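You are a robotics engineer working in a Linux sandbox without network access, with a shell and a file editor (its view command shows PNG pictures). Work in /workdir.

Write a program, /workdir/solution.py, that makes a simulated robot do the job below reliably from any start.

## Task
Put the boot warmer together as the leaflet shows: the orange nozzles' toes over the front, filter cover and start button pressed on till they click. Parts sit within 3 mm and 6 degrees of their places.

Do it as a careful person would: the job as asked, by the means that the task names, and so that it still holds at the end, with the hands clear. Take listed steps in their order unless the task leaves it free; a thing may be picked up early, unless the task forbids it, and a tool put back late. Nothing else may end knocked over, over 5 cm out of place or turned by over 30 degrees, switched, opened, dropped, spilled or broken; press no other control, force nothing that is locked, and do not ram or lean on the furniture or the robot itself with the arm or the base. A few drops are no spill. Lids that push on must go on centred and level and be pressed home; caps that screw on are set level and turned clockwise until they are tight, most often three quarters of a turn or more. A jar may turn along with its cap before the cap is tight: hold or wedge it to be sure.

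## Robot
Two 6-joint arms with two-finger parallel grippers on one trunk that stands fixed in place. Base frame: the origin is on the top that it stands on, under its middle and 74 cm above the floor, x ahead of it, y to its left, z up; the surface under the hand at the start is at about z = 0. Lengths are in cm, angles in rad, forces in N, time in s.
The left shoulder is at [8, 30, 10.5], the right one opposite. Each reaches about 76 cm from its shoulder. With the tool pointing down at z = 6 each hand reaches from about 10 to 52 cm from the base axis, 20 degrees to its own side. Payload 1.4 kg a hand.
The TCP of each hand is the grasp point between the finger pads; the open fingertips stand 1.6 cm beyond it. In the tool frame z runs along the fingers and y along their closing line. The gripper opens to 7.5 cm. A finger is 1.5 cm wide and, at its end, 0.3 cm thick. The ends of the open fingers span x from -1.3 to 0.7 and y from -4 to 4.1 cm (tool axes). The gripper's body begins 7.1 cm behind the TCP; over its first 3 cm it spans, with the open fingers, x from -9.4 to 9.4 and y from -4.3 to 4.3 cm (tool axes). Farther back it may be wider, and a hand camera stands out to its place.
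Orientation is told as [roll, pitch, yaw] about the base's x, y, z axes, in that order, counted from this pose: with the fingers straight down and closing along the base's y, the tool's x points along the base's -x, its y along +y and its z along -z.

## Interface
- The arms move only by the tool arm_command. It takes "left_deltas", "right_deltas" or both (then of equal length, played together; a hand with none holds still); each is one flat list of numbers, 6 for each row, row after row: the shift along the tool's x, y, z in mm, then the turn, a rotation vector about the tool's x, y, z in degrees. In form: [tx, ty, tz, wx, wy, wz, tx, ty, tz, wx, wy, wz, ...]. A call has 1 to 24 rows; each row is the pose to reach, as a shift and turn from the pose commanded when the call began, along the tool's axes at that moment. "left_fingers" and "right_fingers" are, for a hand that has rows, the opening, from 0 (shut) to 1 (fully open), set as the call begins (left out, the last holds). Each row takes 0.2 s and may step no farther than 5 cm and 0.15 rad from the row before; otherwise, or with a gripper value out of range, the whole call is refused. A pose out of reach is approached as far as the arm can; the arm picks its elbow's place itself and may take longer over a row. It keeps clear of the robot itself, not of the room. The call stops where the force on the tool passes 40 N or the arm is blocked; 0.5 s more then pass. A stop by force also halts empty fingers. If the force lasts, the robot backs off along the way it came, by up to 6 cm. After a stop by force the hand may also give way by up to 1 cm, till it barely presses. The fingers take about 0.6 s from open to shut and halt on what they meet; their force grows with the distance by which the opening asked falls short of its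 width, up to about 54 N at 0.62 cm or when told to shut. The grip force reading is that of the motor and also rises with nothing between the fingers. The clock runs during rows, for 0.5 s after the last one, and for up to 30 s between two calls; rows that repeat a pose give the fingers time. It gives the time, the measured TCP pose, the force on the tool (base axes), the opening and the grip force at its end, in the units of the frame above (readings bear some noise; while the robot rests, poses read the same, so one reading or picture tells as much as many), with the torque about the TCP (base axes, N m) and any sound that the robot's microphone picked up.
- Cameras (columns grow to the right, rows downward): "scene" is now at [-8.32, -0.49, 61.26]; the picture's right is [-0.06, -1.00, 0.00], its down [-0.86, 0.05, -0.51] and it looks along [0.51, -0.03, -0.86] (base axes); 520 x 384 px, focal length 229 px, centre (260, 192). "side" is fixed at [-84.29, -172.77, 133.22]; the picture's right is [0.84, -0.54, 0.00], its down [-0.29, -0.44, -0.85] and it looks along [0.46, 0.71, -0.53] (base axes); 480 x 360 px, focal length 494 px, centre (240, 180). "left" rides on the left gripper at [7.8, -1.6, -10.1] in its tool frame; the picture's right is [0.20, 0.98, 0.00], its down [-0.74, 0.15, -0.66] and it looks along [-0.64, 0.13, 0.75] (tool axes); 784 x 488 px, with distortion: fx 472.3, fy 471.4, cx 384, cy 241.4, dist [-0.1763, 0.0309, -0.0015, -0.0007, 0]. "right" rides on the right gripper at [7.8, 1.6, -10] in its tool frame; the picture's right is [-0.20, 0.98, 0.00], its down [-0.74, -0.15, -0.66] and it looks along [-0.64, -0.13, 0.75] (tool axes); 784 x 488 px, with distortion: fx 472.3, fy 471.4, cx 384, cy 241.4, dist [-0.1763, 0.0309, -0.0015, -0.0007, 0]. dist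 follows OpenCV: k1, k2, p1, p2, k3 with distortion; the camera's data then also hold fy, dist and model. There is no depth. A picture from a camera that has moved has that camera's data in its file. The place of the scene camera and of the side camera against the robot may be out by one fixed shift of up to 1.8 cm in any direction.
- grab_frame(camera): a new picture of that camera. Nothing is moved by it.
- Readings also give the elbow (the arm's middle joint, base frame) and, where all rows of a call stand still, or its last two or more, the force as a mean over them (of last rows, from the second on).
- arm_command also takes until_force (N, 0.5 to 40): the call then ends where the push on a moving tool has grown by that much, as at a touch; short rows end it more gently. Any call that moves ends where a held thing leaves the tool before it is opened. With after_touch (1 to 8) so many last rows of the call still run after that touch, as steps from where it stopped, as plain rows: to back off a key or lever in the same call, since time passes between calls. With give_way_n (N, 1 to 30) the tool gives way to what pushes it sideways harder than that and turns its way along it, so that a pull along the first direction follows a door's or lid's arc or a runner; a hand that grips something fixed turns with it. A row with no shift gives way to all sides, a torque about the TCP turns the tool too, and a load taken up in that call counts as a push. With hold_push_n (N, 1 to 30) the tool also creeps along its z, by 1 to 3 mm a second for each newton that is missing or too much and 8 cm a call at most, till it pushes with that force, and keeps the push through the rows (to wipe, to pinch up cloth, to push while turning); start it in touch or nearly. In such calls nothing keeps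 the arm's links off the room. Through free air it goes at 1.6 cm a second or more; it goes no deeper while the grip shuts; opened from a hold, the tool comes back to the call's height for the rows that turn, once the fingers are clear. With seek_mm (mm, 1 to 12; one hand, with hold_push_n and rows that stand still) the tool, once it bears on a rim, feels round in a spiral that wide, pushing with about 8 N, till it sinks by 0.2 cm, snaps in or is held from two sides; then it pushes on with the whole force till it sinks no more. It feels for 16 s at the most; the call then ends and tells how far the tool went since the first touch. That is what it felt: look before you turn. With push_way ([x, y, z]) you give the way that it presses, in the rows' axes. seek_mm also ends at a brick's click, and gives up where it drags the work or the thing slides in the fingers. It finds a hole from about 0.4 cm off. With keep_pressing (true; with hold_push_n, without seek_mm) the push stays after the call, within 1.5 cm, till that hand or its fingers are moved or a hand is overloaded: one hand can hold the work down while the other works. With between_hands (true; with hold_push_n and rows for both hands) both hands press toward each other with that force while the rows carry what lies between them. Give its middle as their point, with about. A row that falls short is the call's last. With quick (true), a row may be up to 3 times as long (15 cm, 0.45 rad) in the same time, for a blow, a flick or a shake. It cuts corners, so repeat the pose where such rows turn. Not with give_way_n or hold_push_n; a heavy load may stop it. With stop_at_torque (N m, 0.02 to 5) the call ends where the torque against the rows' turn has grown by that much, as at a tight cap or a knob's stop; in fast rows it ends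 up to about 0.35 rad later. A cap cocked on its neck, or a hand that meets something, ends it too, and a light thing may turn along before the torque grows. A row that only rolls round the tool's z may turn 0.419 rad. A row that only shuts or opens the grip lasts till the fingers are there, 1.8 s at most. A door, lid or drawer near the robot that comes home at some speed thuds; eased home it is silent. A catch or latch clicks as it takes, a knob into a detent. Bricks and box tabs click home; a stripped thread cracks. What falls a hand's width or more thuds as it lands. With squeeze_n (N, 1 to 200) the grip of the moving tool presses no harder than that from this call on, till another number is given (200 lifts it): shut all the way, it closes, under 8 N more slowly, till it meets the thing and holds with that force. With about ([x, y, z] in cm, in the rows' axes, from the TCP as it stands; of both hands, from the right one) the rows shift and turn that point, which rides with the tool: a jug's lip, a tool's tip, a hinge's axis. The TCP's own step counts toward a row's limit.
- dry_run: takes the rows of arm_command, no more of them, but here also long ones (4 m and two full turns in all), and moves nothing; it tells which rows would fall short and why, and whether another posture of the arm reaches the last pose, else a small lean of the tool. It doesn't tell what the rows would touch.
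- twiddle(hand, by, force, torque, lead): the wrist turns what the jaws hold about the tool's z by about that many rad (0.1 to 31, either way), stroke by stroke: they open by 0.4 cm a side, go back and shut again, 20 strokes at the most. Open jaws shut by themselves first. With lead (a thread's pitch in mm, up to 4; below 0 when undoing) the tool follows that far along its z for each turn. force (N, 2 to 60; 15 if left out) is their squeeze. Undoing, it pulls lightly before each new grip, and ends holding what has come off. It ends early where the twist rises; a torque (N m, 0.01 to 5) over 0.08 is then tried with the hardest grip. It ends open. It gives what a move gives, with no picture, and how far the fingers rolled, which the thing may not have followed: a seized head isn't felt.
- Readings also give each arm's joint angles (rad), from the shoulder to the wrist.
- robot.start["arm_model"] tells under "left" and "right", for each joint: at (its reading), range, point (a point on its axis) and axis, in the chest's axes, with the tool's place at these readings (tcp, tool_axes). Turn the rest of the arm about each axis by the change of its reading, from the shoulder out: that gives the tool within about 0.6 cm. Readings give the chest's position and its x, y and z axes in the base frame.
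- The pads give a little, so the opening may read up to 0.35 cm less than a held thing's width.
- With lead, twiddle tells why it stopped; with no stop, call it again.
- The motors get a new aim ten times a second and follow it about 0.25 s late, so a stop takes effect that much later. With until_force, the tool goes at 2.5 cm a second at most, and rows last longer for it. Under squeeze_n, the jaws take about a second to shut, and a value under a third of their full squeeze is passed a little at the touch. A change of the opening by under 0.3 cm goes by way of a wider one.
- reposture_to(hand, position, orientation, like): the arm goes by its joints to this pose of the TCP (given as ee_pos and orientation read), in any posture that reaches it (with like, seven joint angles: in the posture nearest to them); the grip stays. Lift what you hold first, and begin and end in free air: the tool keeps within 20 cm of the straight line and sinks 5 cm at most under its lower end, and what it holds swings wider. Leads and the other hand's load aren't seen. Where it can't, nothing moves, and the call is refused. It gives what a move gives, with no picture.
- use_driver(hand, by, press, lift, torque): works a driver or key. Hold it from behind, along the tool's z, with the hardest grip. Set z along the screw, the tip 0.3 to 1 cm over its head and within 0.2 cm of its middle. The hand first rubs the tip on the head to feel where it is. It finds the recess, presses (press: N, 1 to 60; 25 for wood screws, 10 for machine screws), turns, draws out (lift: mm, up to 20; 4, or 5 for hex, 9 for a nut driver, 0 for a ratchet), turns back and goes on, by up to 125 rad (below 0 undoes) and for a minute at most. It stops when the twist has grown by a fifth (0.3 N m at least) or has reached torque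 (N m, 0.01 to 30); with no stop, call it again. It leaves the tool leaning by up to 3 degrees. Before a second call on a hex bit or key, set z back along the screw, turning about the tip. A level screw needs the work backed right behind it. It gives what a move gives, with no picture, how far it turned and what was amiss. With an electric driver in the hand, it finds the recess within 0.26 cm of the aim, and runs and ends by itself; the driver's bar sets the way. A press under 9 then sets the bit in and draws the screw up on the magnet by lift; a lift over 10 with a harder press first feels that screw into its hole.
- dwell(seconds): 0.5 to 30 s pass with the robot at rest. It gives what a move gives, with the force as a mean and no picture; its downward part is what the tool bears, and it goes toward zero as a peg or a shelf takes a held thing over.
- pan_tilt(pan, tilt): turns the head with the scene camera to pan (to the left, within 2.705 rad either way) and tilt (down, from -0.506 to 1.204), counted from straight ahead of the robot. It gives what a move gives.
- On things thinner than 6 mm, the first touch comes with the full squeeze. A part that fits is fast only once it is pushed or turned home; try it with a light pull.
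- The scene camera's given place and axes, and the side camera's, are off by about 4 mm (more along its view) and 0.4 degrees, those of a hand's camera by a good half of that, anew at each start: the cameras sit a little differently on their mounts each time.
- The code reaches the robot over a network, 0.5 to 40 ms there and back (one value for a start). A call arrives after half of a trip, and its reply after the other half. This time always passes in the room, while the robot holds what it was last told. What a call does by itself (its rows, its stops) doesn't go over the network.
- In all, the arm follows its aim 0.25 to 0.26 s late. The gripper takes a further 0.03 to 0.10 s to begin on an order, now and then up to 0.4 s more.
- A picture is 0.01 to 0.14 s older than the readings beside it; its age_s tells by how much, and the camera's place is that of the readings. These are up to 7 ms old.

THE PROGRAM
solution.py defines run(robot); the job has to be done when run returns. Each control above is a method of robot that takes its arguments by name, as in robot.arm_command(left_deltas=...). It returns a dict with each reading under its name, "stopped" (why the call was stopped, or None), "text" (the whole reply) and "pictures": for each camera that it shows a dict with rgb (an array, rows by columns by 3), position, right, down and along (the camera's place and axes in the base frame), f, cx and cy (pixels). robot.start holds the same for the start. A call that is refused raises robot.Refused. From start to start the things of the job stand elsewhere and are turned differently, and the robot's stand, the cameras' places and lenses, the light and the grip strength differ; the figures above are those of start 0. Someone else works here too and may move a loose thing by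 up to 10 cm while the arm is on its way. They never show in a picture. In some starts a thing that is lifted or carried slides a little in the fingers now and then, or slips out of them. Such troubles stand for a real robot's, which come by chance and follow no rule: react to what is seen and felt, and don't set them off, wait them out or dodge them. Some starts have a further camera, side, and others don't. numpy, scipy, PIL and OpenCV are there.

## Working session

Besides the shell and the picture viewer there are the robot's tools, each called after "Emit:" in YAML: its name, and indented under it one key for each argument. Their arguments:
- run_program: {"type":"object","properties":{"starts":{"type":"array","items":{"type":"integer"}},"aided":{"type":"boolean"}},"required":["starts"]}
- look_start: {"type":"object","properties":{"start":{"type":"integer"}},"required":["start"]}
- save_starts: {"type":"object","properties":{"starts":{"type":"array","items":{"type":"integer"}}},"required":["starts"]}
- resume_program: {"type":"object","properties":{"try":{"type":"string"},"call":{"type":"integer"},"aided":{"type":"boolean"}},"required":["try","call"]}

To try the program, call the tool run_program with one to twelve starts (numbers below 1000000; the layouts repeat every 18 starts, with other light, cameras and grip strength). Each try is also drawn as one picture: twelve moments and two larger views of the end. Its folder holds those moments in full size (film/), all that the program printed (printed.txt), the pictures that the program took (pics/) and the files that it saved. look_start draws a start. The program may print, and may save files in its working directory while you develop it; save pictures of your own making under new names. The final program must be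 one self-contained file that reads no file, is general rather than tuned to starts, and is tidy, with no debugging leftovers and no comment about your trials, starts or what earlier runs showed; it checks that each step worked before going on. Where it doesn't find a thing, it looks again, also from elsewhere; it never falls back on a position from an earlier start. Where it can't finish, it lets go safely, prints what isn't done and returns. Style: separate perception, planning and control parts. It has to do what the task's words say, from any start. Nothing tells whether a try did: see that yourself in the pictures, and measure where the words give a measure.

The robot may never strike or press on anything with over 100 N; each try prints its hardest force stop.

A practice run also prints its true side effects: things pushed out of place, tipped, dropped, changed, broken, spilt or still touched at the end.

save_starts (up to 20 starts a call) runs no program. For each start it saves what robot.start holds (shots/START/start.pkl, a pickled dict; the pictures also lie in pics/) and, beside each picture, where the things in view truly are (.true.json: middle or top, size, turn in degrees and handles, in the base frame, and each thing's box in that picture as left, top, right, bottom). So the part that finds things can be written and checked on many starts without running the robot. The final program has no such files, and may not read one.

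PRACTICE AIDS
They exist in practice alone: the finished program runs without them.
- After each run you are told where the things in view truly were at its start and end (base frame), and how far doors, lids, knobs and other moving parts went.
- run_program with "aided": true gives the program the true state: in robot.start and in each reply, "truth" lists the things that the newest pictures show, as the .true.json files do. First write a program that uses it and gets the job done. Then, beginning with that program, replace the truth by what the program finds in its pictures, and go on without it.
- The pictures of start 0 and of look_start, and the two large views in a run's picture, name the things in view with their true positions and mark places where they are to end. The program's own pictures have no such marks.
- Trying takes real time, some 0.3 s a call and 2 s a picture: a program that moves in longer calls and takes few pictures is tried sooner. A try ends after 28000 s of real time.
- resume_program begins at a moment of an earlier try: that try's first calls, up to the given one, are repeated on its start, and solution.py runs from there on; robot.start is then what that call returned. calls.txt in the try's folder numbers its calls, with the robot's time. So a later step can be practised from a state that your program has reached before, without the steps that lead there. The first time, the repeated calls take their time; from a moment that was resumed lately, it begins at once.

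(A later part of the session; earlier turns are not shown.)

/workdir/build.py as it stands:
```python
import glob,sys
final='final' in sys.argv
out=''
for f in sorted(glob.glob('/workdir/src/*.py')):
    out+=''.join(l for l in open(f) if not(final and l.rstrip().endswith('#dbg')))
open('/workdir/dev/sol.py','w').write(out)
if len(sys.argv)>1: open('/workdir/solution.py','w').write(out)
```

```bash
cd /workdir && python3 build.py && cd dev && (OMP_NUM_THREADS=1 nohup python3 t_plan.py 0 1 2 3 4 5 6 7 8 > p0.txt 2>&1 &) ; (OMP_NUM_THREADS=1 nohup python3 t_plan.py 9 10 11 12 13 14 15 16 17 > p1.txt 2>&1 &) ; cd .. ; cat src/60_job.py
```

```text
class Job:
    """Puts the parts together, one move a round; each round begins with a check of the whole scene."""

    MOST_ROUNDS, MOST_VIEWS, MOST_TRIES = 70, 16, 6
    UNSEEN_HEIGHT = 8.5

    def __init__(self, robot):
        self.robot = robot
        self.world = World(robot.start)
        self.planner = Planner(self.world)
        self.arms = {hand: Arm(robot, hand, self.planner) for hand in self.world.hands}
        self.steps = leaflet_steps()
        self.slots = [slot for step in self.steps for slot in step]
        self.transfer = None   # the move of the part that a hand holds
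        self.attempts = []     # hand, body and grasp (None for a press) of what was tried and has not worked
        self.uncalibrated, self.sought = list(self.world.hands), None
        dbg.start(self)  #dbg

    def aversion(self, hand, body, grasp):
        """Extra cost of what resembles a failed attempt."""
        failed = [tried for by, what, tried in self.attempts if by is hand and what is body and (tried is None) == (grasp is None)]
        return sum(0.7 + (grasp is not None and np.allclose(tried.tool, grasp.tool, atol=0.25)) for tried in failed)

    # Looking

    def look(self, camera, subject=None):
        """Takes a picture and refines what it shows; also tells whether that includes the subject."""
        reply = self.robot.grab_frame(camera=camera.name)
        dbg.frame(reply)  #dbg
        sight = self.world.sight(camera, reply["pictures"][camera.name])
        seen = self.world.refresh(sight, subject)
        dbg.looked(self, sight)  #dbg
        if subject and subject.lost:
            self.world.discover(sight)
        return sight, seen

    def visit(self, target, distance, subject=None):
        """Looks at a point with the nearer free hand that can; returns its sight, or None."""
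        hands = [hand for hand in self.world.hands if not hand.held]
        for hand in sorted(hands, key=lambda hand: norm(target - hand.kinematics.origin)):
            if not self.world.other(hand).held:
                self.arms[self.world.other(hand)].park()
            q = self.planner.viewpoint(hand, target, distance, subject, margin=6.0)
            if q is not None:
                self.arms[hand].travel(q, FULL_OPENING)
                return self.look(hand.camera, subject)[0]
        return None

    def search(self, overview, finds):
        """Looks from elsewhere for what is missing: where it last was, then wherever it may be hidden."""
        chances = SearchMap(self.world, overview)
        chances.note(finds)
        doubted = [body for kind in KINDS for body in self.world.adrift(kind)]
        for _ in range(self.MOST_VIEWS):
            if not self.world.missing():
                break
            doubted = [body for body in doubted if body.lost]
            subject = doubted.pop() if doubted else None
            sight = self.visit(subject.middle() if subject else chances.best_spot(), 34, subject)
            if sight is not None:
                finds = self.world.discover(sight)
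                chances.rule_out(sight)
                chances.note([(0.8 * merit, point) for merit, point in finds])
                dbg.found(self)  #dbg

    def calibrate(self, arm):
        """Learns an arm's errors from a few views of the base."""
        for distance, side, tilt in ((34, 0, 30), (26, 45, 20), (26, -45, 40)):
            q = self.planner.viewpoint(arm.hand, self.world.base.middle(), distance, self.world.base, side * DEG, tilt * DEG, 5.0)
            if q is not None:
                arm.travel(q)
                sight, _ = self.look(arm.hand.camera)
                self.world.see_fingers(sight)
                self.world.discover(sight)
        arm.park()

    def sits(self, body, slot, above=0.0):
        aside, height, angle = self.planner.misfit(body, slot)
        dbg.log(f"  misfit {body.kind.name} {aside:.2f} {height:.2f} {angle / DEG:.1f}") if aside < 3 and (above or aside > 0.2 or abs(height) > 0.3 or angle > 2 * DEG) else None  #dbg
        return not body.lost and aside < 0.45 and height < 0.5 + above and angle < 4 * DEG

    def check_slots(self):
        """Finds out which slots are filled; a part that seems not to sit gets a closer look."""
        for slot in reversed(self.slots):
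            body = slot.part
            if body in self.world.on_base() and not self.sits(body, slot):
                body.pin(self.world.base, slot.seat)
                if not any(above.below is slot and above.part for above in self.slots):
                    self.visit(body.middle(), 22, body)
            slot.part = next((other for other in self.world.on_base() if other.kind is slot.kind and self.sits(other, slot)), None)
            if slot.part and not slot.part.seated:
                slot.part.pin(self.world.base, slot.seat)
            if body and body is not slot.part:
                body.seated = body.latched = False
                raise Setback(f"the {slot.kind.name} is not in its place")

    def check_grip(self):
        """Finds out whether the part that was being carried is still in the fingers."""
        arm, body = self.arms[self.transfer.hand], self.transfer.body
        arm.grip(0)
        if arm.hand.opening < 1.0:
            print(f"The {body.kind.name} has fallen.")
            body.set_down(shift(*body.middle()[:2]) @ body.kind.rests()[0], 3.0, 30)
            body.lost = True
            arm.hand.held = self.transfer = None

    def review(self):
        """Gets the empty hands out of the way and brings all that is known up to date."""
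        if self.transfer:
            self.check_grip()
        for arm in self.arms.values():
            arm.back_off() if arm.hand.held else arm.park()
        sight, _ = self.look(self.world.scene_camera)
        finds = self.world.discover(sight)
        dbg.found(self)  #dbg
        try:
            self.planner.floor = self.UNSEEN_HEIGHT if self.world.missing() else 0.0
            while self.uncalibrated and BASE not in self.world.missing() and not self.transfer:
                self.calibrate(self.arms[self.uncalibrated.pop()])
            if self.world.missing() and self.world.missing() != self.sought:
                self.search(sight, finds)
                self.world.discover(sight, caution=0.0)
        finally:
            self.planner.floor = 0.0
        self.sought = self.world.missing()
        if BASE in self.sought or self.uncalibrated and not self.transfer:
            self.sought = None
            raise Setback("the base was not to be seen")
        self.check_slots()
        for arm in self.arms.values():
            if not arm.hand.held:
                arm.park()

    # Handling

    def pick(self, transfer):
        """Takes hold of a part and lifts it."""
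        arm, hand, body, grasp = self.arms[transfer.hand], transfer.hand, transfer.body, transfer.grasp
        planned = transfer.pick_pose()
        arm.travel(arm.joints_for(planned @ shift(z=-STANDOFF)), grasp.wide)
        for back in (2.5, 0.0):
            body.loosen(0.05 * body.slack())
            if not self.look(hand.camera, body)[1] and body.lost:
                if self.aversion(hand, body, grasp) > 2:
                    hand.doubt()
                    self.uncalibrated.append(hand)
                raise Setback(f"the {body.kind.name} is not where it was")
            if norm(to_twist(inverse(planned) @ transfer.pick_pose()) * np.repeat([1, 8], 3)) > 2.0:
                raise Setback(f"the {body.kind.name} has moved")
            arm.glide(transfer.pick_pose() @ shift(z=-back))
        arm.settle(transfer.pick_pose(), 0.13)
        arm.expect(transfer.pick_pose(), 0.7)
        slip = to_twist(inverse(hand.pose()) @ transfer.pick_pose()) * [1, 0, 1, 0, 1, 0]
        arm.grip(0)
        if not -0.5 < hand.opening - grasp.width < 0.3:
            arm.grip(grasp.wide)
            body.loosen(body.slack())
            raise Setback(f"the fingers did not close on the {body.kind.name} as they should")
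        local = from_twist(slip) @ inverse(grasp.tool)
        body.attach(hand, local, reframe(spreads((0.3, 0.1, 0.3), (1.5, 3, 1.5)), inverse(local)))
        body.seated = body.latched = False
        hand.held, self.transfer = body, transfer
        for slot in self.slots:
            slot.part = None if slot.part is body else slot.part
        arm.glide(shift(z=LIFT) @ hand.pose())

    def let_go(self, transfer):
        self.arms[transfer.hand].grip(transfer.grasp.loose)
        transfer.hand.held = self.transfer = None

    def withdraw(self, transfer):
        """Draws the open fingers back from a part and looks at it."""
        transfer.body.loosen(0.05 * transfer.body.slack())
        self.arms[transfer.hand].glide(transfer.hand.pose() @ shift(z=-STANDOFF))
        return self.look(transfer.hand.camera, transfer.body)[1]

    def set_down(self, transfer):
        """Puts the held part on the table."""
        arm, hand, body = self.arms[transfer.hand], transfer.hand, transfer.body
        arm.travel(arm.joints_for(shift(z=LIFT) @ transfer.goal @ inverse(body.local)))
        self.look(hand.camera, body)
        for height in (1.0, 0.3, -0.15):
            arm.glide(shift(z=height) @ transfer.goal @ inverse(body.local), 0.6)
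        self.let_go(transfer)
        body.set_down(transfer.goal, 0.4, 3)
        self.withdraw(transfer)

    def watch(self, transfer, cameras):
        """Measures how the held part stands to the base."""
        transfer.body.loosen(0.1 * transfer.body.slack())
        self.world.base.loosen(self.world.base.sliding(0.05, 0.2))
        for camera in cameras:
            self.look(camera, transfer.body if camera is transfer.hand.camera else None)
        if transfer.body.lost or self.world.base.lost:
            raise Setback(f"the {(transfer.body if transfer.body.lost else self.world.base).kind.name} is not where it should be")

    def second_camera(self, transfer):
        """Brings the free hand to where it sees the held part from the side; else the head's camera has to do."""
        hand = self.world.other(transfer.hand)
        q = self.planner.cross_view(hand, transfer.body)
        if q is None:
            return self.world.scene_camera
        self.arms[hand].travel(q, FULL_OPENING)
        return hand.camera

    def insert(self, transfer):
        """Lines the held part up with its slot and lowers it; where it catches, lifts it and tries again."""
        arm, hand, body, slot = self.arms[transfer.hand], transfer.hand, transfer.body, transfer.slot
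        facing = turn("z", yaw_of(inverse(self.planner.seat(slot)) @ transfer.goal))

        def tool_at(height):
            return shift(z=height) @ self.planner.seat(slot) @ facing @ inverse(body.local)

        def sinks_to(height):
            for _ in range(2):
                arm.glide(tool_at(height), 0.35, tolerance=3.0)
                if self.planner.misfit(body, slot)[1] < height + 0.4:
                    return True
            return False

        hover, cameras = slot.depth + slot.hurdle + HOVER, [hand.camera]
        arm.travel(arm.joints_for(tool_at(hover)))
        for attempt in range(self.MOST_TRIES):
            if len(cameras) == 1 and (slot.clicks or attempt):
                cameras.append(self.second_camera(transfer))
            self.watch(transfer, cameras)
            self.check_room(transfer, tool_at(hover if attempt == 0 else slot.depth + 1), tool_at(slot.drop + 0.6))
            if attempt == 0:
                arm.settle(tool_at(hover - 1), 0.5, tries=2)
            arm.glide(tool_at(slot.depth + 0.5))
            self.watch(transfer, cameras)
            arm.settle(tool_at(slot.depth + 0.4), 0.15, body.local[:3, 3])
            if sinks_to(slot.depth - 0.75):
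                if slot.depth - 0.75 > slot.drop:
                    sinks_to(slot.drop - 0.1)
                self.watch(transfer, cameras)
                if self.sits(body, slot, slot.drop + 0.3):
                    return
            arm.relax()
            arm.settle(shift(z=slot.depth + 1 - self.planner.misfit(body, slot)[1]) @ hand.pose(), 0.25, tries=2)
        raise Setback(f"the {body.kind.name} does not go in")

    def check_room(self, transfer, start, end):
        """Makes sure that the hand is where it was meant to be and has a free way between two poses."""
        hand = transfer.hand
        q = np.array([self.arms[hand].joints_for(tool) for tool in between(start, end, np.linspace(0, 1, 4))])
        if norm(start[:3, 3] - hand.pose()[:3, 3]) > 3.0 or self.planner.clearance(hand, q, hand.opening).min() < -0.1:
            raise Setback(f"the {transfer.body.kind.name} or its place has shifted")

    def put_in(self, transfer):
        """Puts the held part into its slot and checks that it stays there."""
        body, slot = transfer.body, transfer.slot
        self.insert(transfer)
        self.let_go(transfer)
        body.pin(self.world.base, slot.seat)
        slot.part = body
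        self.world.base.loosen(self.world.base.sliding(0.2, 0.7))
        self.withdraw(transfer)
        if not self.sits(body, slot):
            raise Setback(f"the {body.kind.name} seems not to have stayed in its place")

    def press(self, body, hand, tool):
        """Presses a part home with the shut fingers, harder and harder until it clicks."""
        arm = self.arms[hand]
        self.attempts.append((hand, body, None))
        arm.travel(arm.joints_for(shift(z=LIFT) @ body.pose() @ tool), FULL_OPENING)
        before = body.middle()
        if not self.look(hand.camera, body)[1] and body.lost or norm(body.middle() - before) > 1.5:
            raise Setback(f"the {body.kind.name} is not where it was")
        arm.grip(0)
        arm.glide(shift(z=0.8) @ body.pose() @ tool)
        arm.settle(shift(z=0.6) @ body.pose() @ tool, 0.2, FINGER_TIP[1])
        arm.glide(shift(z=-0.3) @ body.pose() @ tool, 0.35)
        for force in range(8, 33, 6):
            if not body.latched:
                arm.push(force, FINGER_TIP[1])
        arm.relax()
        arm.glide(shift(z=LIFT) @ hand.pose())
        self.world.base.loosen(self.world.base.sliding(0.2, 0.7))
        if not body.latched:
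            raise Setback(f"the {body.kind.name} has not clicked")

    # Deciding

    def open_slots(self):
        """What is left of the first step that is not done."""
        return next(filter(None, ([slot for slot in step if not slot.done] for step in self.steps)), [])

    def choose(self, slots, loose):
        """The next move toward filling the slots with loose parts; what lies astray on the base is taken first."""
        strays = [body for body in loose if body.parent is self.world.base]
        if strays:
            loose = [max(strays, key=lambda body: body.middle()[2])]
        slots = [slot for slot in slots if any(body.kind is slot.kind for body in loose)]
        if slots:
            slot = self.planner.hardest_slot(slots, loose)
            loose = [body for body in loose if body.kind is slot.kind]
            transfer = self.planner.transfer(loose, slot, self.aversion)
        elif strays:
            transfer = self.planner.detour(loose[0], None, self.aversion, 1.4)
        else:
            raise Impasse("a part is not to be found")
        if transfer is None or not np.isfinite(transfer.cost):
            transfer = next(filter(None, (self.planner.make_room(body, self.aversion) for body in loose)), None)
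        if transfer is None:
            raise Impasse(f"there is no way to take the {loose[0].kind.name} to its place")
        return transfer

    def advance(self, slots):
        """Makes one move toward finishing the slots."""
        unlatched = [slot for slot in slots if slot.part]
        if self.transfer:
            hand, body = self.transfer.hand, self.transfer.body
            hopeful = not body.lost and self.aversion(hand, body, self.transfer.grasp) < 2
            transfer = self.planner.onward(self.transfer, [slot for slot in slots if hopeful and not slot.part])
            if transfer is None:
                raise Impasse(f"there is no place for the {body.kind.name}")
        elif unlatched:
            body = unlatched[0].part
            presses = sum(what is body and grasp is None for _, what, grasp in self.attempts)
            if presses % 3 < 2 and (plan := self.planner.press_pose(body, self.aversion)):
                return self.press(body, *plan)
            self.attempts.append((None, body, None))
            transfer = self.choose(unlatched[:1], [body])
        else:
            seated = [slot.part for slot in self.slots]
            transfer = self.choose(slots, [body for body in self.world.bodies
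                                           if body.kind.grips and body.located and body not in seated])
        dbg.transfer(transfer)  #dbg
        self.attempts.append((transfer.hand, transfer.body, transfer.grasp))
        if not self.transfer:
            self.pick(transfer)
        self.transfer = transfer
        self.put_in(transfer) if transfer.slot else self.set_down(transfer)
        self.attempts.pop()

    def assemble(self):
        for arm in self.arms.values():
            arm.rise()
        self.go_on()

    def go_on(self):
        for _ in range(self.MOST_ROUNDS):
            dbg.checkpoint(self)  #dbg
            try:
                self.review()
                if not self.open_slots() and not self.transfer:
                    return
                self.advance(self.open_slots())
            except (Setback, self.robot.Refused) as setback:
                print(f"Setback: {setback}.")
                dbg.log("SETBACK", setback)  #dbg
        raise Impasse("there were too many setbacks")

    def finish(self):
        """Sets down what is still held, takes the hands away and tells what is not done."""
        for _ in range(3):
            try:
                if self.transfer and (transfer := self.planner.onward(self.transfer, [])):
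                    self.set_down(transfer)
                for arm in self.arms.values():
                    if not arm.hand.held:
                        arm.park()
                break
            except (Setback, self.robot.Refused) as setback:
                print(f"Setback: {setback}.")
        left = [slot.kind.name for slot in self.slots if not slot.done]
        print("Not done: " + ", ".join(left) + "." if left else "The boot warmer is put together.")


def run(robot):
    if dbg.experiment(robot, globals()): return  #dbg
    job = Job(robot)
    try:
        job.assemble()
    except (Impasse, Setback, robot.Refused) as reason:
        print(f"Cannot go on: {reason}.")
    finally:
        job.finish()
```

```bash
cd /workdir && cat src/50_control.py src/40_planning.py | head -330
```

```text
# ======================================================================================
# Control
# ======================================================================================

class Setback(Exception):
    """Something did not go as planned; the job looks again and goes on from what it finds."""


class Impasse(Exception):
    """The job cannot go on."""


class Arm:
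    """Moves one hand to true poses and keeps its estimate up to date."""

    ROWS_PER_CALL, LONGEST_ROW, WIDEST_ROW = 24, 3.5, 0.12
    STIFFNESS = np.array([80.0, 80.0, 80.0, 10.0, 10.0, 10.0])  # of the joints, in N m per rad
    PARKED = np.array([-0.45, -0.6, 1.8, 0.5, np.pi / 2, 0.0])
    SQUEEZE = 40

    def __init__(self, robot, hand, planner):
        self.robot, self.hand, self.planner, self.name = robot, hand, planner, hand.name
        self.aim = hand.read_pose

    def run(self, aims, opening=None):
        """Runs rows given as poses of the kind that the motors read."""
        options = {"squeeze_n": self.SQUEEZE} if opening == 0 else {}
        if opening is not None:
            options[self.name + "_fingers"] = float(np.clip(opening / FULL_OPENING, 0, 1))
        for first in range(0, len(aims), self.ROWS_PER_CALL):
            chunk = np.array(aims[first:first + self.ROWS_PER_CALL])
            rows = to_twist(inverse(self.aim) @ chunk) * np.repeat([10, 1 / DEG], 3)
            reply = self.robot.arm_command(**{self.name + "_deltas": rows.ravel().tolist()}, **options)
            narrowed = self.hand.opening - reply[self.name + "_opening"]
            self.hand.update(self.hand.pose_in(reply))
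            self.hand.opening = reply[self.name + "_opening"]
            self.planner.world.hear(self.hand, str(reply.get("heard")))
            self.aim = self.hand.read_pose if reply["stopped"] or "out of reach" in reply["text"] else chunk[-1]
            dbg.moved(self, reply, len(chunk), options)  #dbg
            if reply["stopped"]:
                raise Setback(f"the {self.name} arm was {reply['stopped']}")
            if self.hand.held and opening is None and narrowed > 0.8:
                raise Setback(f"the {self.hand.held.kind.name} has slipped in the fingers")

    def rows_to(self, aim, step):
        change = to_twist(inverse(self.aim) @ aim)
        count = int(max(norm(change[:3]) / step, norm(change[3:]) / (0.05 * step))) + 1
        return list(between(self.aim, aim, np.arange(1, count + 1) / count))

    def joints_for(self, goal):
        q = self.hand.joints(goal)
        if self.hand.kinematics.slack(q) < -0.02:
            raise Setback(f"the {self.name} arm cannot reach that far")
        return q

    def expect(self, goal, tolerance):
        """Makes sure that the tool has got near a true pose."""
        if norm(goal[:3, 3] - self.hand.pose()[:3, 3]) > tolerance:
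            self.relax()
            raise Setback(f"the {self.name} arm was held up")

    def glide(self, goal, step=1.2, tolerance=1.5):
        """Moves the tool straight to a true pose, allowing for how the arm trails its aim now."""
        rows = self.rows_to(self.hand.kinematics.tool(self.joints_for(goal)) @ inverse(self.hand.read_pose) @ self.aim, step)
        self.run(rows + rows[-1:])
        self.expect(goal, tolerance)

    def settle(self, goal, tolerance, point=np.zeros(3), tries=3):
        """Repeats a move until the joints' friction has left a point of the tool within the tolerance."""
        for _ in range(tries):
            now = self.hand.pose()
            distance = norm((carry(goal, point) - carry(now, point)) * [1, 1, 0.5])
            if distance < tolerance and norm(to_twist(inverse(now) @ goal)[3:]) < 0.8 * DEG + tolerance / 10:
                break
            self.glide(goal)

    def travel(self, goal, opening=None):
        """Follows a free path to joint angles, the slower the tighter it is."""
        self.hand.opening = opening or self.hand.opening
        corners = self.planner.path(self.hand, goal)
        if corners is None:
            raise Setback(f"the {self.name} arm finds no free path")
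        q = np.vstack([self.planner.segment(*pair, step=0.25) for pair in zip(corners, corners[1:])])
        tools = self.hand.kinematics.tool(q)
        steps = np.repeat(np.clip(self.planner.clearance_now(self.hand, q[::6]), 0.8, self.LONGEST_ROW), 6)[1:len(q)]
        changes = to_twist(inverse(tools[:-1]) @ tools[1:])
        progress = np.cumsum(np.maximum(norm(changes[:, :3]), norm(changes[:, 3:]) * self.LONGEST_ROW / self.WIDEST_ROW) / steps)
        marks = np.linspace(0, progress[-1], int(progress[-1]) + 2)[1:]
        rows = list(tools[1:][np.minimum(np.searchsorted(progress, marks), len(progress) - 1)])
        self.run(self.rows_to(rows[0], 2.4) + rows[1:] + rows[-1:], opening)
        self.expect(self.hand.links(goal)[3], 2.5)

    def rise(self):
        """First move, before anything is known: up and back from the table."""
        start, origin = self.hand.read_pose, self.hand.kinematics.origin
        outward = unit((start[:3, 3] - origin) * [1, 1, 0])
        self.run(self.rows_to(shift(z=2.5) @ start, 1.5))
        high = shift(*origin[:2], 26) @ shift(*33 * outward) @ hand_pose(np.arctan2(*outward[1::-1]), 40 * DEG)
        self.run(self.rows_to(high, 2.0))

    def back_off(self):
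        """Leaves a tight spot on a straight line."""
        if self.planner.clearance_now(self.hand, self.hand.q[None])[0] < 1.0:
            goal = self.planner.way_out(self.hand)
            if goal is not None:
                self.relax()
                self.glide(goal, 0.8)

    def park(self):
        if norm(self.hand.q - self.PARKED) > 0.15:
            self.back_off()
            self.travel(self.PARKED)

    def grip(self, opening):
        self.run([self.aim] * 3, opening)

    def relax(self):
        """Takes the aim back to where the tool is, if it pushes on something."""
        if norm(self.aim[:3, 3] - self.hand.read_pose[:3, 3]) > 1.0:
            self.run(self.rows_to(self.hand.read_pose, 1.0))

    def push(self, force, point):
        """Sets the soft joints to press a point of the tool straight down with that force."""
        kinematics = self.hand.kinematics
        heights = carry(kinematics.tool(self.hand.q + 1e-4 * np.eye(7, 6)), point[None])[:, 0, 2]
        levers = (heights[:6] - heights[6]) / 1e-4 / 100
        rows = self.rows_to(kinematics.tool(self.hand.q - force * levers / self.STIFFNESS), 0.6)
        self.run(rows + rows[-1:])


# ======================================================================================
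# Planning
# ======================================================================================

STANDOFF, LIFT, HOVER = 6.5, 3.5, 2.5


@dataclass
class Grasp:
    """A grip with one anchor and one tilt of the hand."""
    tool: np.ndarray  # the tool's pose in the thing's frame
    width: float
    wide: float       # opening with which to reach round the thing
    cost: float

    @property
    def loose(self):
        """Opening with which to let go of the thing."""
        return min(self.wide, self.width + 1.3)


def grasps_of(kind, tilts, room):
    """The grasps at these tilts in which the thing stays clear of the gripper's body."""
    grasps = [Grasp(shift(*anchor) @ hand_pose(grip.azimuth, tilt * DEG) @ shift(z=-grip.depth), grip.width,
                    min(FULL_OPENING, grip.width + room),
                    norm(np.subtract(anchor, grip.anchors[0]) * (0.6, 0.6, 0.25)) + 0.8 * ((tilt - 12) * DEG) ** 2
                    + 0.5 * (2.2 - min(room, FULL_OPENING - grip.width)))
              for grip in kind.grips for anchor in grip.anchors for tilt in tilts]
    balls = LINK_BALLS[3]
    return [grasp for grasp in grasps if (kind.shape.distance(carry(grasp.tool, balls[:, :3])) - balls[:, 3]).min() > 0.3]


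@dataclass
class Transfer:
    """One move of a part, to its slot or, where it needs another grasp first, to a pose on the table."""
    hand: Hand
    body: Body
    grasp: Grasp
    facing: np.ndarray  # the equivalent of the body's pose to which the grasp applies
    goal: np.ndarray
    slot: Slot
    cost: float

    def pick_pose(self):
        return self.body.pose() @ self.facing @ self.grasp.tool


class Planner:
    """Clearances, free paths, viewpoints and grasps, for the world as it is estimated."""

    LEAST_GAP, LEAST_SLACK = 0.15, 0.07
    JOINT_REACH = np.array([40.0, 40.0, 35.0, 22.0, 17.0, 10.0])

    def __init__(self, world):
        self.world = world
        self.random = np.random.default_rng(0)
        self.imagined = []  # obstacles that are not there yet
        self.floor = 0.0    # raised while things may stand about unseen

    def seat(self, slot):
        return self.world.base.pose() @ slot.seat

    def misfit(self, body, slot):
        """How far a body is from sitting in a slot: aside, above its seat, and turned or leaning."""
        seats = self.seat(slot) @ (slot.kind.turns() if slot.kind.symmetry else np.eye(4)[None])
        errors = inverse(seats) @ body.pose()
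        angle = norm(to_twist(errors)[:, 3:]).min() if slot.kind.symmetry else lean_of(errors[0])
        return norm(errors[0, :2, 3]), errors[0, 2, 3], angle

    def gaps(self, centres, radii, obstacles, cap):
        """Least distance of each row of balls from the obstacles, given as (shape, pose)."""
        least = np.full(len(centres), cap)
        middles = centres.mean(1)
        reaches = (norm(centres - middles[:, None]) + radii).max(1)
        for shape, placed in obstacles:
            back = inverse(placed)
            rows = np.nonzero(shape.box_distance(carry(back, middles)) - reaches < least)[0]
            if len(rows):
                local = carry(back, centres[rows])
                distance = shape.box_distance(local) - radii
                close = distance < least[rows, None]
                distance[close] = shape.distance(local[close]) - np.broadcast_to(radii, close.shape)[close]
                least[rows] = np.minimum(least[rows], distance.min(1))
        return least

    def clearance(self, hand, q, opening, load=None, ignore=(), cap=4.0):
        """Least distance of the arm and its load (shape, pose in the tool) from all else, for rows of joints."""
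        bodies = [body for body in self.world.bodies if body.parent is not hand and body not in ignore]
        obstacles = [(body.shape, body.pose()) for body in bodies] + self.imagined
        tool = hand.links(q)[3]
        centres, radii = hand.balls(q)
        fingers = np.vstack([np.vstack([skin, FINGER_TIP]) + (0, side * opening / 2, 0) for side, skin in FINGER_SKINS.items()])
        points = fingers if load is None else np.vstack([fingers, carry(load[1], load[0].skin)])
        points = carry(tool, points)
        upper, fore, wrist = np.cumsum([len(balls) for balls in LINK_BALLS[:3]])
        least = np.minimum((centres[..., 2] - radii)[:, upper:].min(1), points[..., 2].min(1)) - self.floor
        shoulder = len(SHOULDER_BALLS)  # it hardly strays, so a gap there counts threefold
        least = np.minimum.reduce([least, 3 * self.gaps(centres[:, :shoulder], radii[:shoulder], obstacles, cap / 3),
                                   self.gaps(centres[:, shoulder:fore], radii[shoulder:fore], obstacles, cap),
                                   self.gaps(centres[:, fore:], radii[fore:], obstacles, cap),
                                   self.gaps(points, 0.0, obstacles, cap)])
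        for leaflet in self.world.all_of(LEAFLET):
            wall = leaflet.shape.high[0] - 2
            least = np.minimum(least, wall - carry(inverse(leaflet.pose()), centres)[..., 0].max(1) - 2)
        ends = np.concatenate([centres[:, wrist:], points[:, ::5]], 1)
        end_radii = np.r_[radii[wrist:], np.zeros(ends.shape[1] - len(radii[wrist:]))]
        own = norm(ends[:, :, None] - centres[:, None, :upper]) - end_radii[:, None] - radii[:upper]
        other = self.world.other(hand)
        foreign = np.vstack([POLE_BALLS, other.column(), np.column_stack(other.balls(other.q)),
                             np.r_[carry(other.pose(), np.array([-1.5, 0, -3.0])), 5.5]])
        return np.minimum.reduce([least, own.min((1, 2)), self.ball_gap(ends, end_radii, self.feet()),
                                  self.ball_gap(centres, radii, foreign) - 1.0, self.ball_gap(ends, end_radii, foreign) - 0.3])

    def feet(self):
        return np.vstack([POLE_BALLS[:1]] + [hand.foot() for hand in self.world.hands])

    @staticmethod
    def ball_gap(centres, radii, balls):
        distance = cdist(centres.reshape(-1, 3), balls[:, :3]) - balls[:, 3]
        return (distance.min(1).reshape(centres.shape[:2]) - radii).min(1)

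    def clearance_now(self, hand, q, cap=4.0):
        """Clearance with the present opening and load."""
        load = (hand.held.shape, hand.held.local) if hand.held else None
        return self.clearance(hand, q, hand.opening, load, cap=cap)

    def segment(self, start, end, step=1.2):
        count = int(np.ceil(norm((end - start) * self.JOINT_REACH) / step)) + 1
        return np.linspace(start, end, max(count, 2))

    def path(self, hand, goal):
        """Corners of a free path in joint space, or None; near its ends it may be as tight as they are."""
        ends = np.array([hand.q, goal])
        room = self.clearance_now(hand, ends)
        if room[1] < 0:
            return None

        def passes(q, margin):
            away = norm((q[:, None] - ends) * self.JOINT_REACH)
            needed = np.minimum(margin, (room - 0.15 - 0.1 * np.abs(room) + 0.08 * away).min(1))
            return self.clearance_now(hand, q, margin + 0.1) >= needed

        for margin, tries in ((3.5, 120), (2.2, 300), (1.2, 900)):
            corners = self.connect(hand, ends, lambda q: passes(q, margin), tries)
            if corners is not None:
                return self.shorten(corners, lambda q: passes(q, margin))
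        return None

    def connect(self, hand, ends, passes, tries):
        """Grows a random tree from either end until the two meet."""
        trees = [([end], [None]) for end in ends]

        def grow(tree, target):
            nodes, parents = tree
            nearest = int(np.argmin(norm((np.array(nodes) - target) * self.JOINT_REACH)))
            steps = self.segment(nodes[nearest], target)[1:]
            reached = 0
            for chunk in np.split(steps, [4, 20]):
                free = passes(chunk) if len(chunk) else np.ones(0, bool)
                reached += int(np.cumprod(free).sum())
                if not free.all():
                    break
            for index in sorted({reached // 2, reached} - {0}):
                nodes.append(steps[index - 1])
                parents.append(nearest)
            return reached == len(steps)

        def branch(tree):
            nodes, parents = tree
            chain = [len(nodes) - 1]
            while parents[chain[-1]] is not None:
                chain.append(parents[chain[-1]])
            return [nodes[index] for index in chain]

        for number in range(tries):
            if grow(trees[number % 2], trees[1 - number % 2][0][-1]):
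                return branch(trees[0])[::-1] + branch(trees[1])[1:]
            nodes = trees[number % 2][0]
            grow(trees[number % 2], self.sample(hand, nodes[self.random.integers(len(nodes))]))
        return None

    def sample(self, hand, near):
        """Random joint angles, mostly with the tool raised from where it is at the given ones."""
        kinematics = hand.kinematics
        rise = self.random.normal((0, 0, 7), (3, 3, 4))
        q = kinematics.joints(shift(*rise) @ kinematics.tool(near) @ from_twist(np.r_[0, 0, 0, self.random.normal(0, 0.12, 3)]))
        if self.random.random() < 0.4 or np.isnan(q).any():
            q = near + self.random.normal((0, -0.25, 0, -0.1, 0, 0), 0.35)
        low = np.maximum(kinematics.low + self.LEAST_SLACK, [-np.inf, -0.8, 0.6, -np.inf, -np.inf, -np.inf])
        return np.clip(q, low, kinematics.high - self.LEAST_SLACK)

    def shorten(self, corners, passes):
        corners = list(corners)
        for number in range(24):
            if len(corners) == 2:
                break
            first, last = (0, len(corners) - 2) if number == 0 else np.sort(self.random.choice(len(corners) - 1, 2, replace=False))
            a, b = self.random.random(2) * (number % 2)
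```

```bash
cd /workdir && cat src/50_control.py src/40_planning.py | tail -n +331
```

```text
            start = corners[first] + a * (corners[first + 1] - corners[first])
            end = corners[last + 1] + b * (corners[last] - corners[last + 1])
            if passes(self.segment(start, end)).all():
                corners[first + 1:last + 1] = [start, end] if number % 2 else []
        return corners

    def posture_cost(self, hand, tools):
        """Joint readings for tool poses and their awkwardness, which is infinite out of reach."""
        q = hand.joints(tools)
        slack = np.minimum(hand.kinematics.slack(q), hand.kinematics.slack(q + hand.bend(q, hand.errors)) + 0.03)
        cost = 12 * np.maximum(0.25 - slack, 0) ** 2 + 0.5 * (q[..., 4] - np.pi / 2) ** 2 + 0.1 * q[..., 5] ** 2
        cost += 1.5 * np.maximum(1.1 - q[..., 2], 0) ** 2
        return q, np.where((slack > self.LEAST_SLACK) & (q[..., 1] > -0.9), cost, np.inf)

    def views(self, hand, target, distance):
        """Ways for the hand's camera to see a point past the fingers: joints, cost, side, tilt and eye."""
        ahead = np.arctan2(*(target - hand.kinematics.origin)[1::-1])
        sides, tilts, ranges = box(np.arange(-90, 91, 15) * DEG, np.arange(-20, 61, 10) * DEG, (1.0, 1.25, 1.6)).T
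        rays = np.outer(distance * ranges, unit(np.array([0.0, -0.2, 1.0])))
        tools = shift(*target) @ hand_pose(ahead + sides, tilts) @ pose(position=-carry(hand.camera.local, rays))
        q, cost = self.posture_cost(hand, tools)
        return q, cost + ranges, sides, tilts, (tools @ hand.camera.local)[:, :3, 3]

    def in_sight(self, hand, eye, points, subject):
        """The share of the points that neither the other arm nor a thing, but for the subject, hides."""
        other = self.world.other(hand)
        balls = np.vstack([POLE_BALLS, other.column(), np.column_stack(other.balls(other.q))])
        rays = points - eye
        along = np.clip((balls[:, :3] - eye) @ rays.T / (rays * rays).sum(1), 0, 1)
        shown = (norm(eye + along[..., None] * rays - balls[:, None, :3]) > balls[:, 3:]).all(0)
        for thing in other.fingers() + [body for body in self.world.bodies if body is not subject]:
            back = inverse(thing.pose())
            shown &= ~thing.shape.hides(carry(back, eye), carry(back, points))
        return shown.mean()

    def best_view(self, hand, q, cost, eyes, points, subject, margin):
        """The cheapest of the views that is free and shows the points, or None."""
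        best, least = None, np.inf
        for index in np.argsort(cost)[:np.isfinite(cost).sum()]:
            if cost[index] >= least:
                break
            shown = self.in_sight(hand, eyes[index], points, subject)
            total = cost[index] + 4 * (1 - shown)
            if shown > 0.3 and total < least and self.clearance_now(hand, q[index, None], margin + 1)[0] > margin:
                best, least = q[index], total
        return best

    def viewpoint(self, hand, target, distance, subject=None, side=0.0, tilt=25 * DEG, margin=4.0):
        """Joints at which the hand's camera sees a point; side and tilt are wishes."""
        q, cost, sides, tilts, eyes = self.views(hand, target, distance)
        cost += (sides - side) ** 2 + (tilts - tilt) ** 2
        return self.best_view(hand, q, cost, eyes, target + ring(1.5, 0, corners=6), subject, margin)

    def cross_view(self, hand, body):
        """Joints at which the hand's camera sees a body across the line of sight of the other hand's."""
        target = body.pose()[:3, 3]
        q, cost, _, tilts, eyes = self.views(hand, target, 26)
        sight = unit((target - self.world.other(hand).camera.pose()[:3, 3])[:2])
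        cost = 0.4 * cost + 3 * (unit((target - eyes)[:, :2]) @ sight) ** 2 + (tilts - 30 * DEG) ** 2
        return self.best_view(hand, q, cost, eyes, carry(body.pose(), body.shape.skin), body, 4.0)

    def station_costs(self, hand, body, grasps, poses, rise, placing):
        """Cost of taking a body from each pose (or of leaving it there) with each grasp."""
        costs = np.full((len(grasps), len(poses)), np.inf)
        for number, grasp in enumerate(grasps):
            tools = poses @ grasp.tool
            level = np.nonzero((np.abs(tools[:, 2, 1]) < 0.2) & (tools[:, 2, 2] < 0.05))[0]
            empty = [tools[level] @ shift(z=-back) for back in (0, STANDOFF / 2, STANDOFF)]
            laden = [shift(z=height) @ tools[level] for height in (1.2, rise / 2 + 0.6, rise)]
            q, cost = self.posture_cost(hand, np.array(empty + laden))
            cost = cost.max(0, initial=0)
            usable = np.isfinite(cost)
            if not usable.any():
                continue
            opening = (grasp.loose if placing else grasp.wide) + 0.4
            gaps = self.clearance(hand, q[:, usable].reshape(-1, 6), opening, None, [body], 2.5).reshape(6, -1)
            tight = 2.5 * np.maximum(1.3 - gaps[1:].min(0), 0) ** 2 + 0.3 * (2.5 - gaps[2]) ** 2
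            costs[number, level[usable]] = np.where(gaps.min(0) > self.LEAST_GAP, cost[usable] + tight, np.inf)
        return costs

    def slot_costs(self, body, grasps, slot):
        """Poses in which a body fills a slot, and the costs by hand, grasp and pose."""
        poses, rise = self.seat(slot) @ shift(z=slot.drop) @ slot.kind.turns(), slot.depth + slot.hurdle + HOVER
        return poses, np.array([self.station_costs(hand, body, grasps, poses, rise, True) for hand in self.world.hands])

    def pick_costs(self, body, grasps, placed):
        poses = placed @ body.kind.equivalents()
        return np.array([self.station_costs(hand, body, grasps, poses, LIFT, False) for hand in self.world.hands])

    def hardest_slot(self, slots, bodies):
        """The slot that would be hardest to reach once the others are filled."""
        def cost(slot):
            self.imagined = [(other.kind.shape, self.seat(other)) for other in slots if other is not slot]
            grasps = grasps_of(slot.kind, range(0, 61, 15), 2.2)
            costs = self.slot_costs(next(body for body in bodies if body.kind is slot.kind), grasps, slot)[1].min(2)
            self.imagined = []
            return np.minimum(costs.min(1), 20).sum()
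        return max(slots, key=cost) if len(slots) > 1 else slots[0]

    def transfer(self, bodies, slot, aversion):
        """The best next move toward filling a slot with one of the bodies; None if there is none."""
        options = self.direct_moves(bodies, slot, aversion, 2.2)
        if min(option.cost for option in options) > 2:
            options += self.direct_moves(bodies, slot, aversion, 1.1)
        for room in (2.2, 1.1):
            if min(option.cost for option in options) > 6:
                options += [self.detour(body, slot, aversion, room) for body in bodies]
        best = min(options, key=lambda option: option.cost)
        return best if np.isfinite(best.cost) else None

    def direct_moves(self, bodies, slot, aversion, room):
        grasps = grasps_of(slot.kind, range(-30, 71, 10), room)
        goals, place = self.slot_costs(bodies[0], grasps, slot)
        return [self.best_move(body, grasps, place, goals, slot, aversion) for body in bodies]

    def make_room(self, body, aversion):
        """A move that takes the nearest loose part away from a body that is hemmed in, or None."""
        def gap(other):
            return self.gaps(carry(body.pose(), body.shape.skin)[None], 0.0, [(other.shape, other.pose())], 9.0)[0]
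        loose = [other for other in self.world.bodies if other.kind.grips and other.parent is None and other is not body]
        for other in sorted(loose, key=gap):
            if gap(other) < 7:
                move = self.detour(other, None, aversion, 1.4)
                if np.isfinite(move.cost):
                    return move
        return None

    def best_move(self, body, grasps, onward, goals, slot, aversion):
        """The cheapest pick, given the onward costs by hand, grasp and goal."""
        pick = self.pick_costs(body, grasps, body.pose())
        extra = [[grasp.cost + aversion(hand, body, grasp) for grasp in grasps] for hand in self.world.hands]
        total = pick.min(2) + onward.min(2) + extra
        h, g = np.unravel_index(np.argmin(total), total.shape)
        return Transfer(self.world.hands[h], body, grasps[g], body.kind.equivalents()[np.argmin(pick[h, g])],
                        goals[np.argmin(onward[h, g])], slot, total[h, g])

    def elbow_room(self, body, points, cap):
        """Least distance of each row of points from the other things and from the robot's feet."""
        obstacles = [(other.shape, other.pose()) for other in self.world.bodies if other is not body]
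        return np.minimum(self.gaps(points, 0.0, obstacles, cap), self.ball_gap(points, 0.0, self.feet()) - 3)

    def free_spots(self, body):
        """Places on the table with room round them, a few within easy reach of either arm and of both."""
        spots = box(np.arange(12, 48, 1.5), np.arange(-42, 43, 1.5), [1.0])
        room = self.elbow_room(body, spots[:, None], 10.0)
        room = np.where(room > 4.0, room + self.random.normal(0, 0.3, len(room)), -np.inf)
        left, right = (np.abs(norm(spots - hand.kinematics.origin) - 32) for hand in self.world.hands)
        chosen = []
        for stretch in (np.maximum(left, right), left, right) * 2:
            best = np.argmax(room - 0.3 * stretch)
            if np.isfinite(room[best]):
                chosen.append(spots[best] * [1, 1, 0])
                room[norm(spots - chosen[-1]) < 9] = -np.inf
        return chosen

    def stops(self, body, rests):
        """Poses in which a body can be set down in these ways."""
        kind, stops = body.kind, []
        for spot, rest in itertools.product(self.free_spots(body), rests):
            yaws = np.arange(0, 360, 360 if kind.symmetry == 0 and abs(rest[2, 2]) > 0.99 else 30) * DEG
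            stops.extend(shift(*spot) @ turn("z", yaws) @ rest)
        return [stop for stop in stops if self.elbow_room(body, carry(stop, kind.shape.skin)[None], 3.0)[0] > 1.5]

    def detour(self, body, slot, aversion, room):
        """The first move of the cheapest way to the slot (if any) that sets the body down for a new grasp."""
        kind = body.kind
        grasps = grasps_of(kind, range(-90, 91, 15), room)
        own = np.array([grasp.cost for grasp in grasps])
        stops = self.stops(body, kind.rests() if lean_of(body.pose()) > 1.0 else kind.rests()[:1])
        if not stops:
            return Transfer(None, body, None, None, None, None, np.inf)
        goals = (np.array(stops)[:, None] @ kind.turns()).reshape(-1, 4, 4)
        costs = np.array([self.station_costs(hand, body, grasps, goals, LIFT, False) for hand in self.world.hands])
        at_stop = costs.reshape(2, len(grasps), len(stops), -1).min(3)
        to_go = direct = self.slot_costs(body, grasps, slot)[1].min(2) if slot else np.zeros((2, len(grasps)))
        for _ in range(2):
            from_stop = 3 + (at_stop + (to_go + own)[..., None]).min((0, 1))
            to_go = np.minimum(direct, (at_stop + from_stop).min(2))
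        return self.best_move(body, grasps, costs + np.repeat(from_stop, len(kind.turns())), goals, None, aversion)

    def onward(self, transfer, slots):
        """The best goal for a held part as it now sits in the fingers: one of the slots, else the table."""
        hand, body = transfer.hand, transfer.body
        grasp = replace(transfer.grasp, tool=inverse(body.local))
        options = [(slot, self.seat(slot) @ body.kind.turns()) for slot in slots if slot.kind is body.kind]
        if stops := self.stops(body, body.kind.rests()):
            options.append((None, (np.array(stops)[:, None] @ body.kind.turns()).reshape(-1, 4, 4)))
        moves = []
        for slot, goals in options:
            rise = slot.depth + slot.hurdle + HOVER if slot else LIFT
            costs = self.station_costs(hand, body, [grasp], shift(z=0.7) @ goals, rise, True)[0]
            costs += 0 if slot else 6 + 4 * lean_of(goals)
            moves.append(replace(transfer, grasp=grasp, goal=goals[np.argmin(costs)], slot=slot, cost=costs.min()))
        best = min(moves, key=lambda move: move.cost, default=None)
        return best if best and np.isfinite(best.cost) else None

    def press_pose(self, body, aversion):
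        """The hand, and its pose in a part's frame, that presses the middle of its top with shut fingers."""
        azimuths, tilts, _ = box(np.arange(0, 360, 15) * DEG, np.arange(10, 61, 10) * DEG, [0]).T
        tools = shift(z=body.shape.high[2]) @ hand_pose(azimuths, tilts) @ shift(*-FINGER_TIP[1])
        options = []
        for hand in self.world.hands:
            q, cost = self.posture_cost(hand, np.array([shift(z=height) @ body.pose() @ tools for height in (0, LIFT)]))
            for index in np.nonzero(np.isfinite(cost.max(0)))[0]:
                gap = self.clearance(hand, q[:, index], 0.0, None, [body], 2.0).min()
                reach = norm(hand.kinematics.tool(q[0, index])[:2, 3] - hand.kinematics.origin[:2])
                total = cost[:, index].max() + tilts[index] ** 2 + (2 - gap) ** 2 + reach / 50 + aversion(hand, body, None)
                options += [(total, hand, tools[index])] if gap > self.LEAST_GAP else []
        return min(options, key=lambda option: option[0])[1:] if options else None

    def way_out(self, hand):
        """A pose that the tool reaches on a straight line out of a tight spot, or None."""
        here, best, most = hand.pose(), None, -np.inf
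        for up, back in ((4, 0), (0, 5), (3, 3), (2, 0)):
            end = shift(z=up) @ here @ shift(z=-back)
            q = hand.joints(between(here, end, np.linspace(0.15, 1, 6)))
            if hand.kinematics.slack(q).min() > 0 and (room := self.clearance_now(hand, q, 1.5).sum()) > most:
                best, most = end, room
        return best
```

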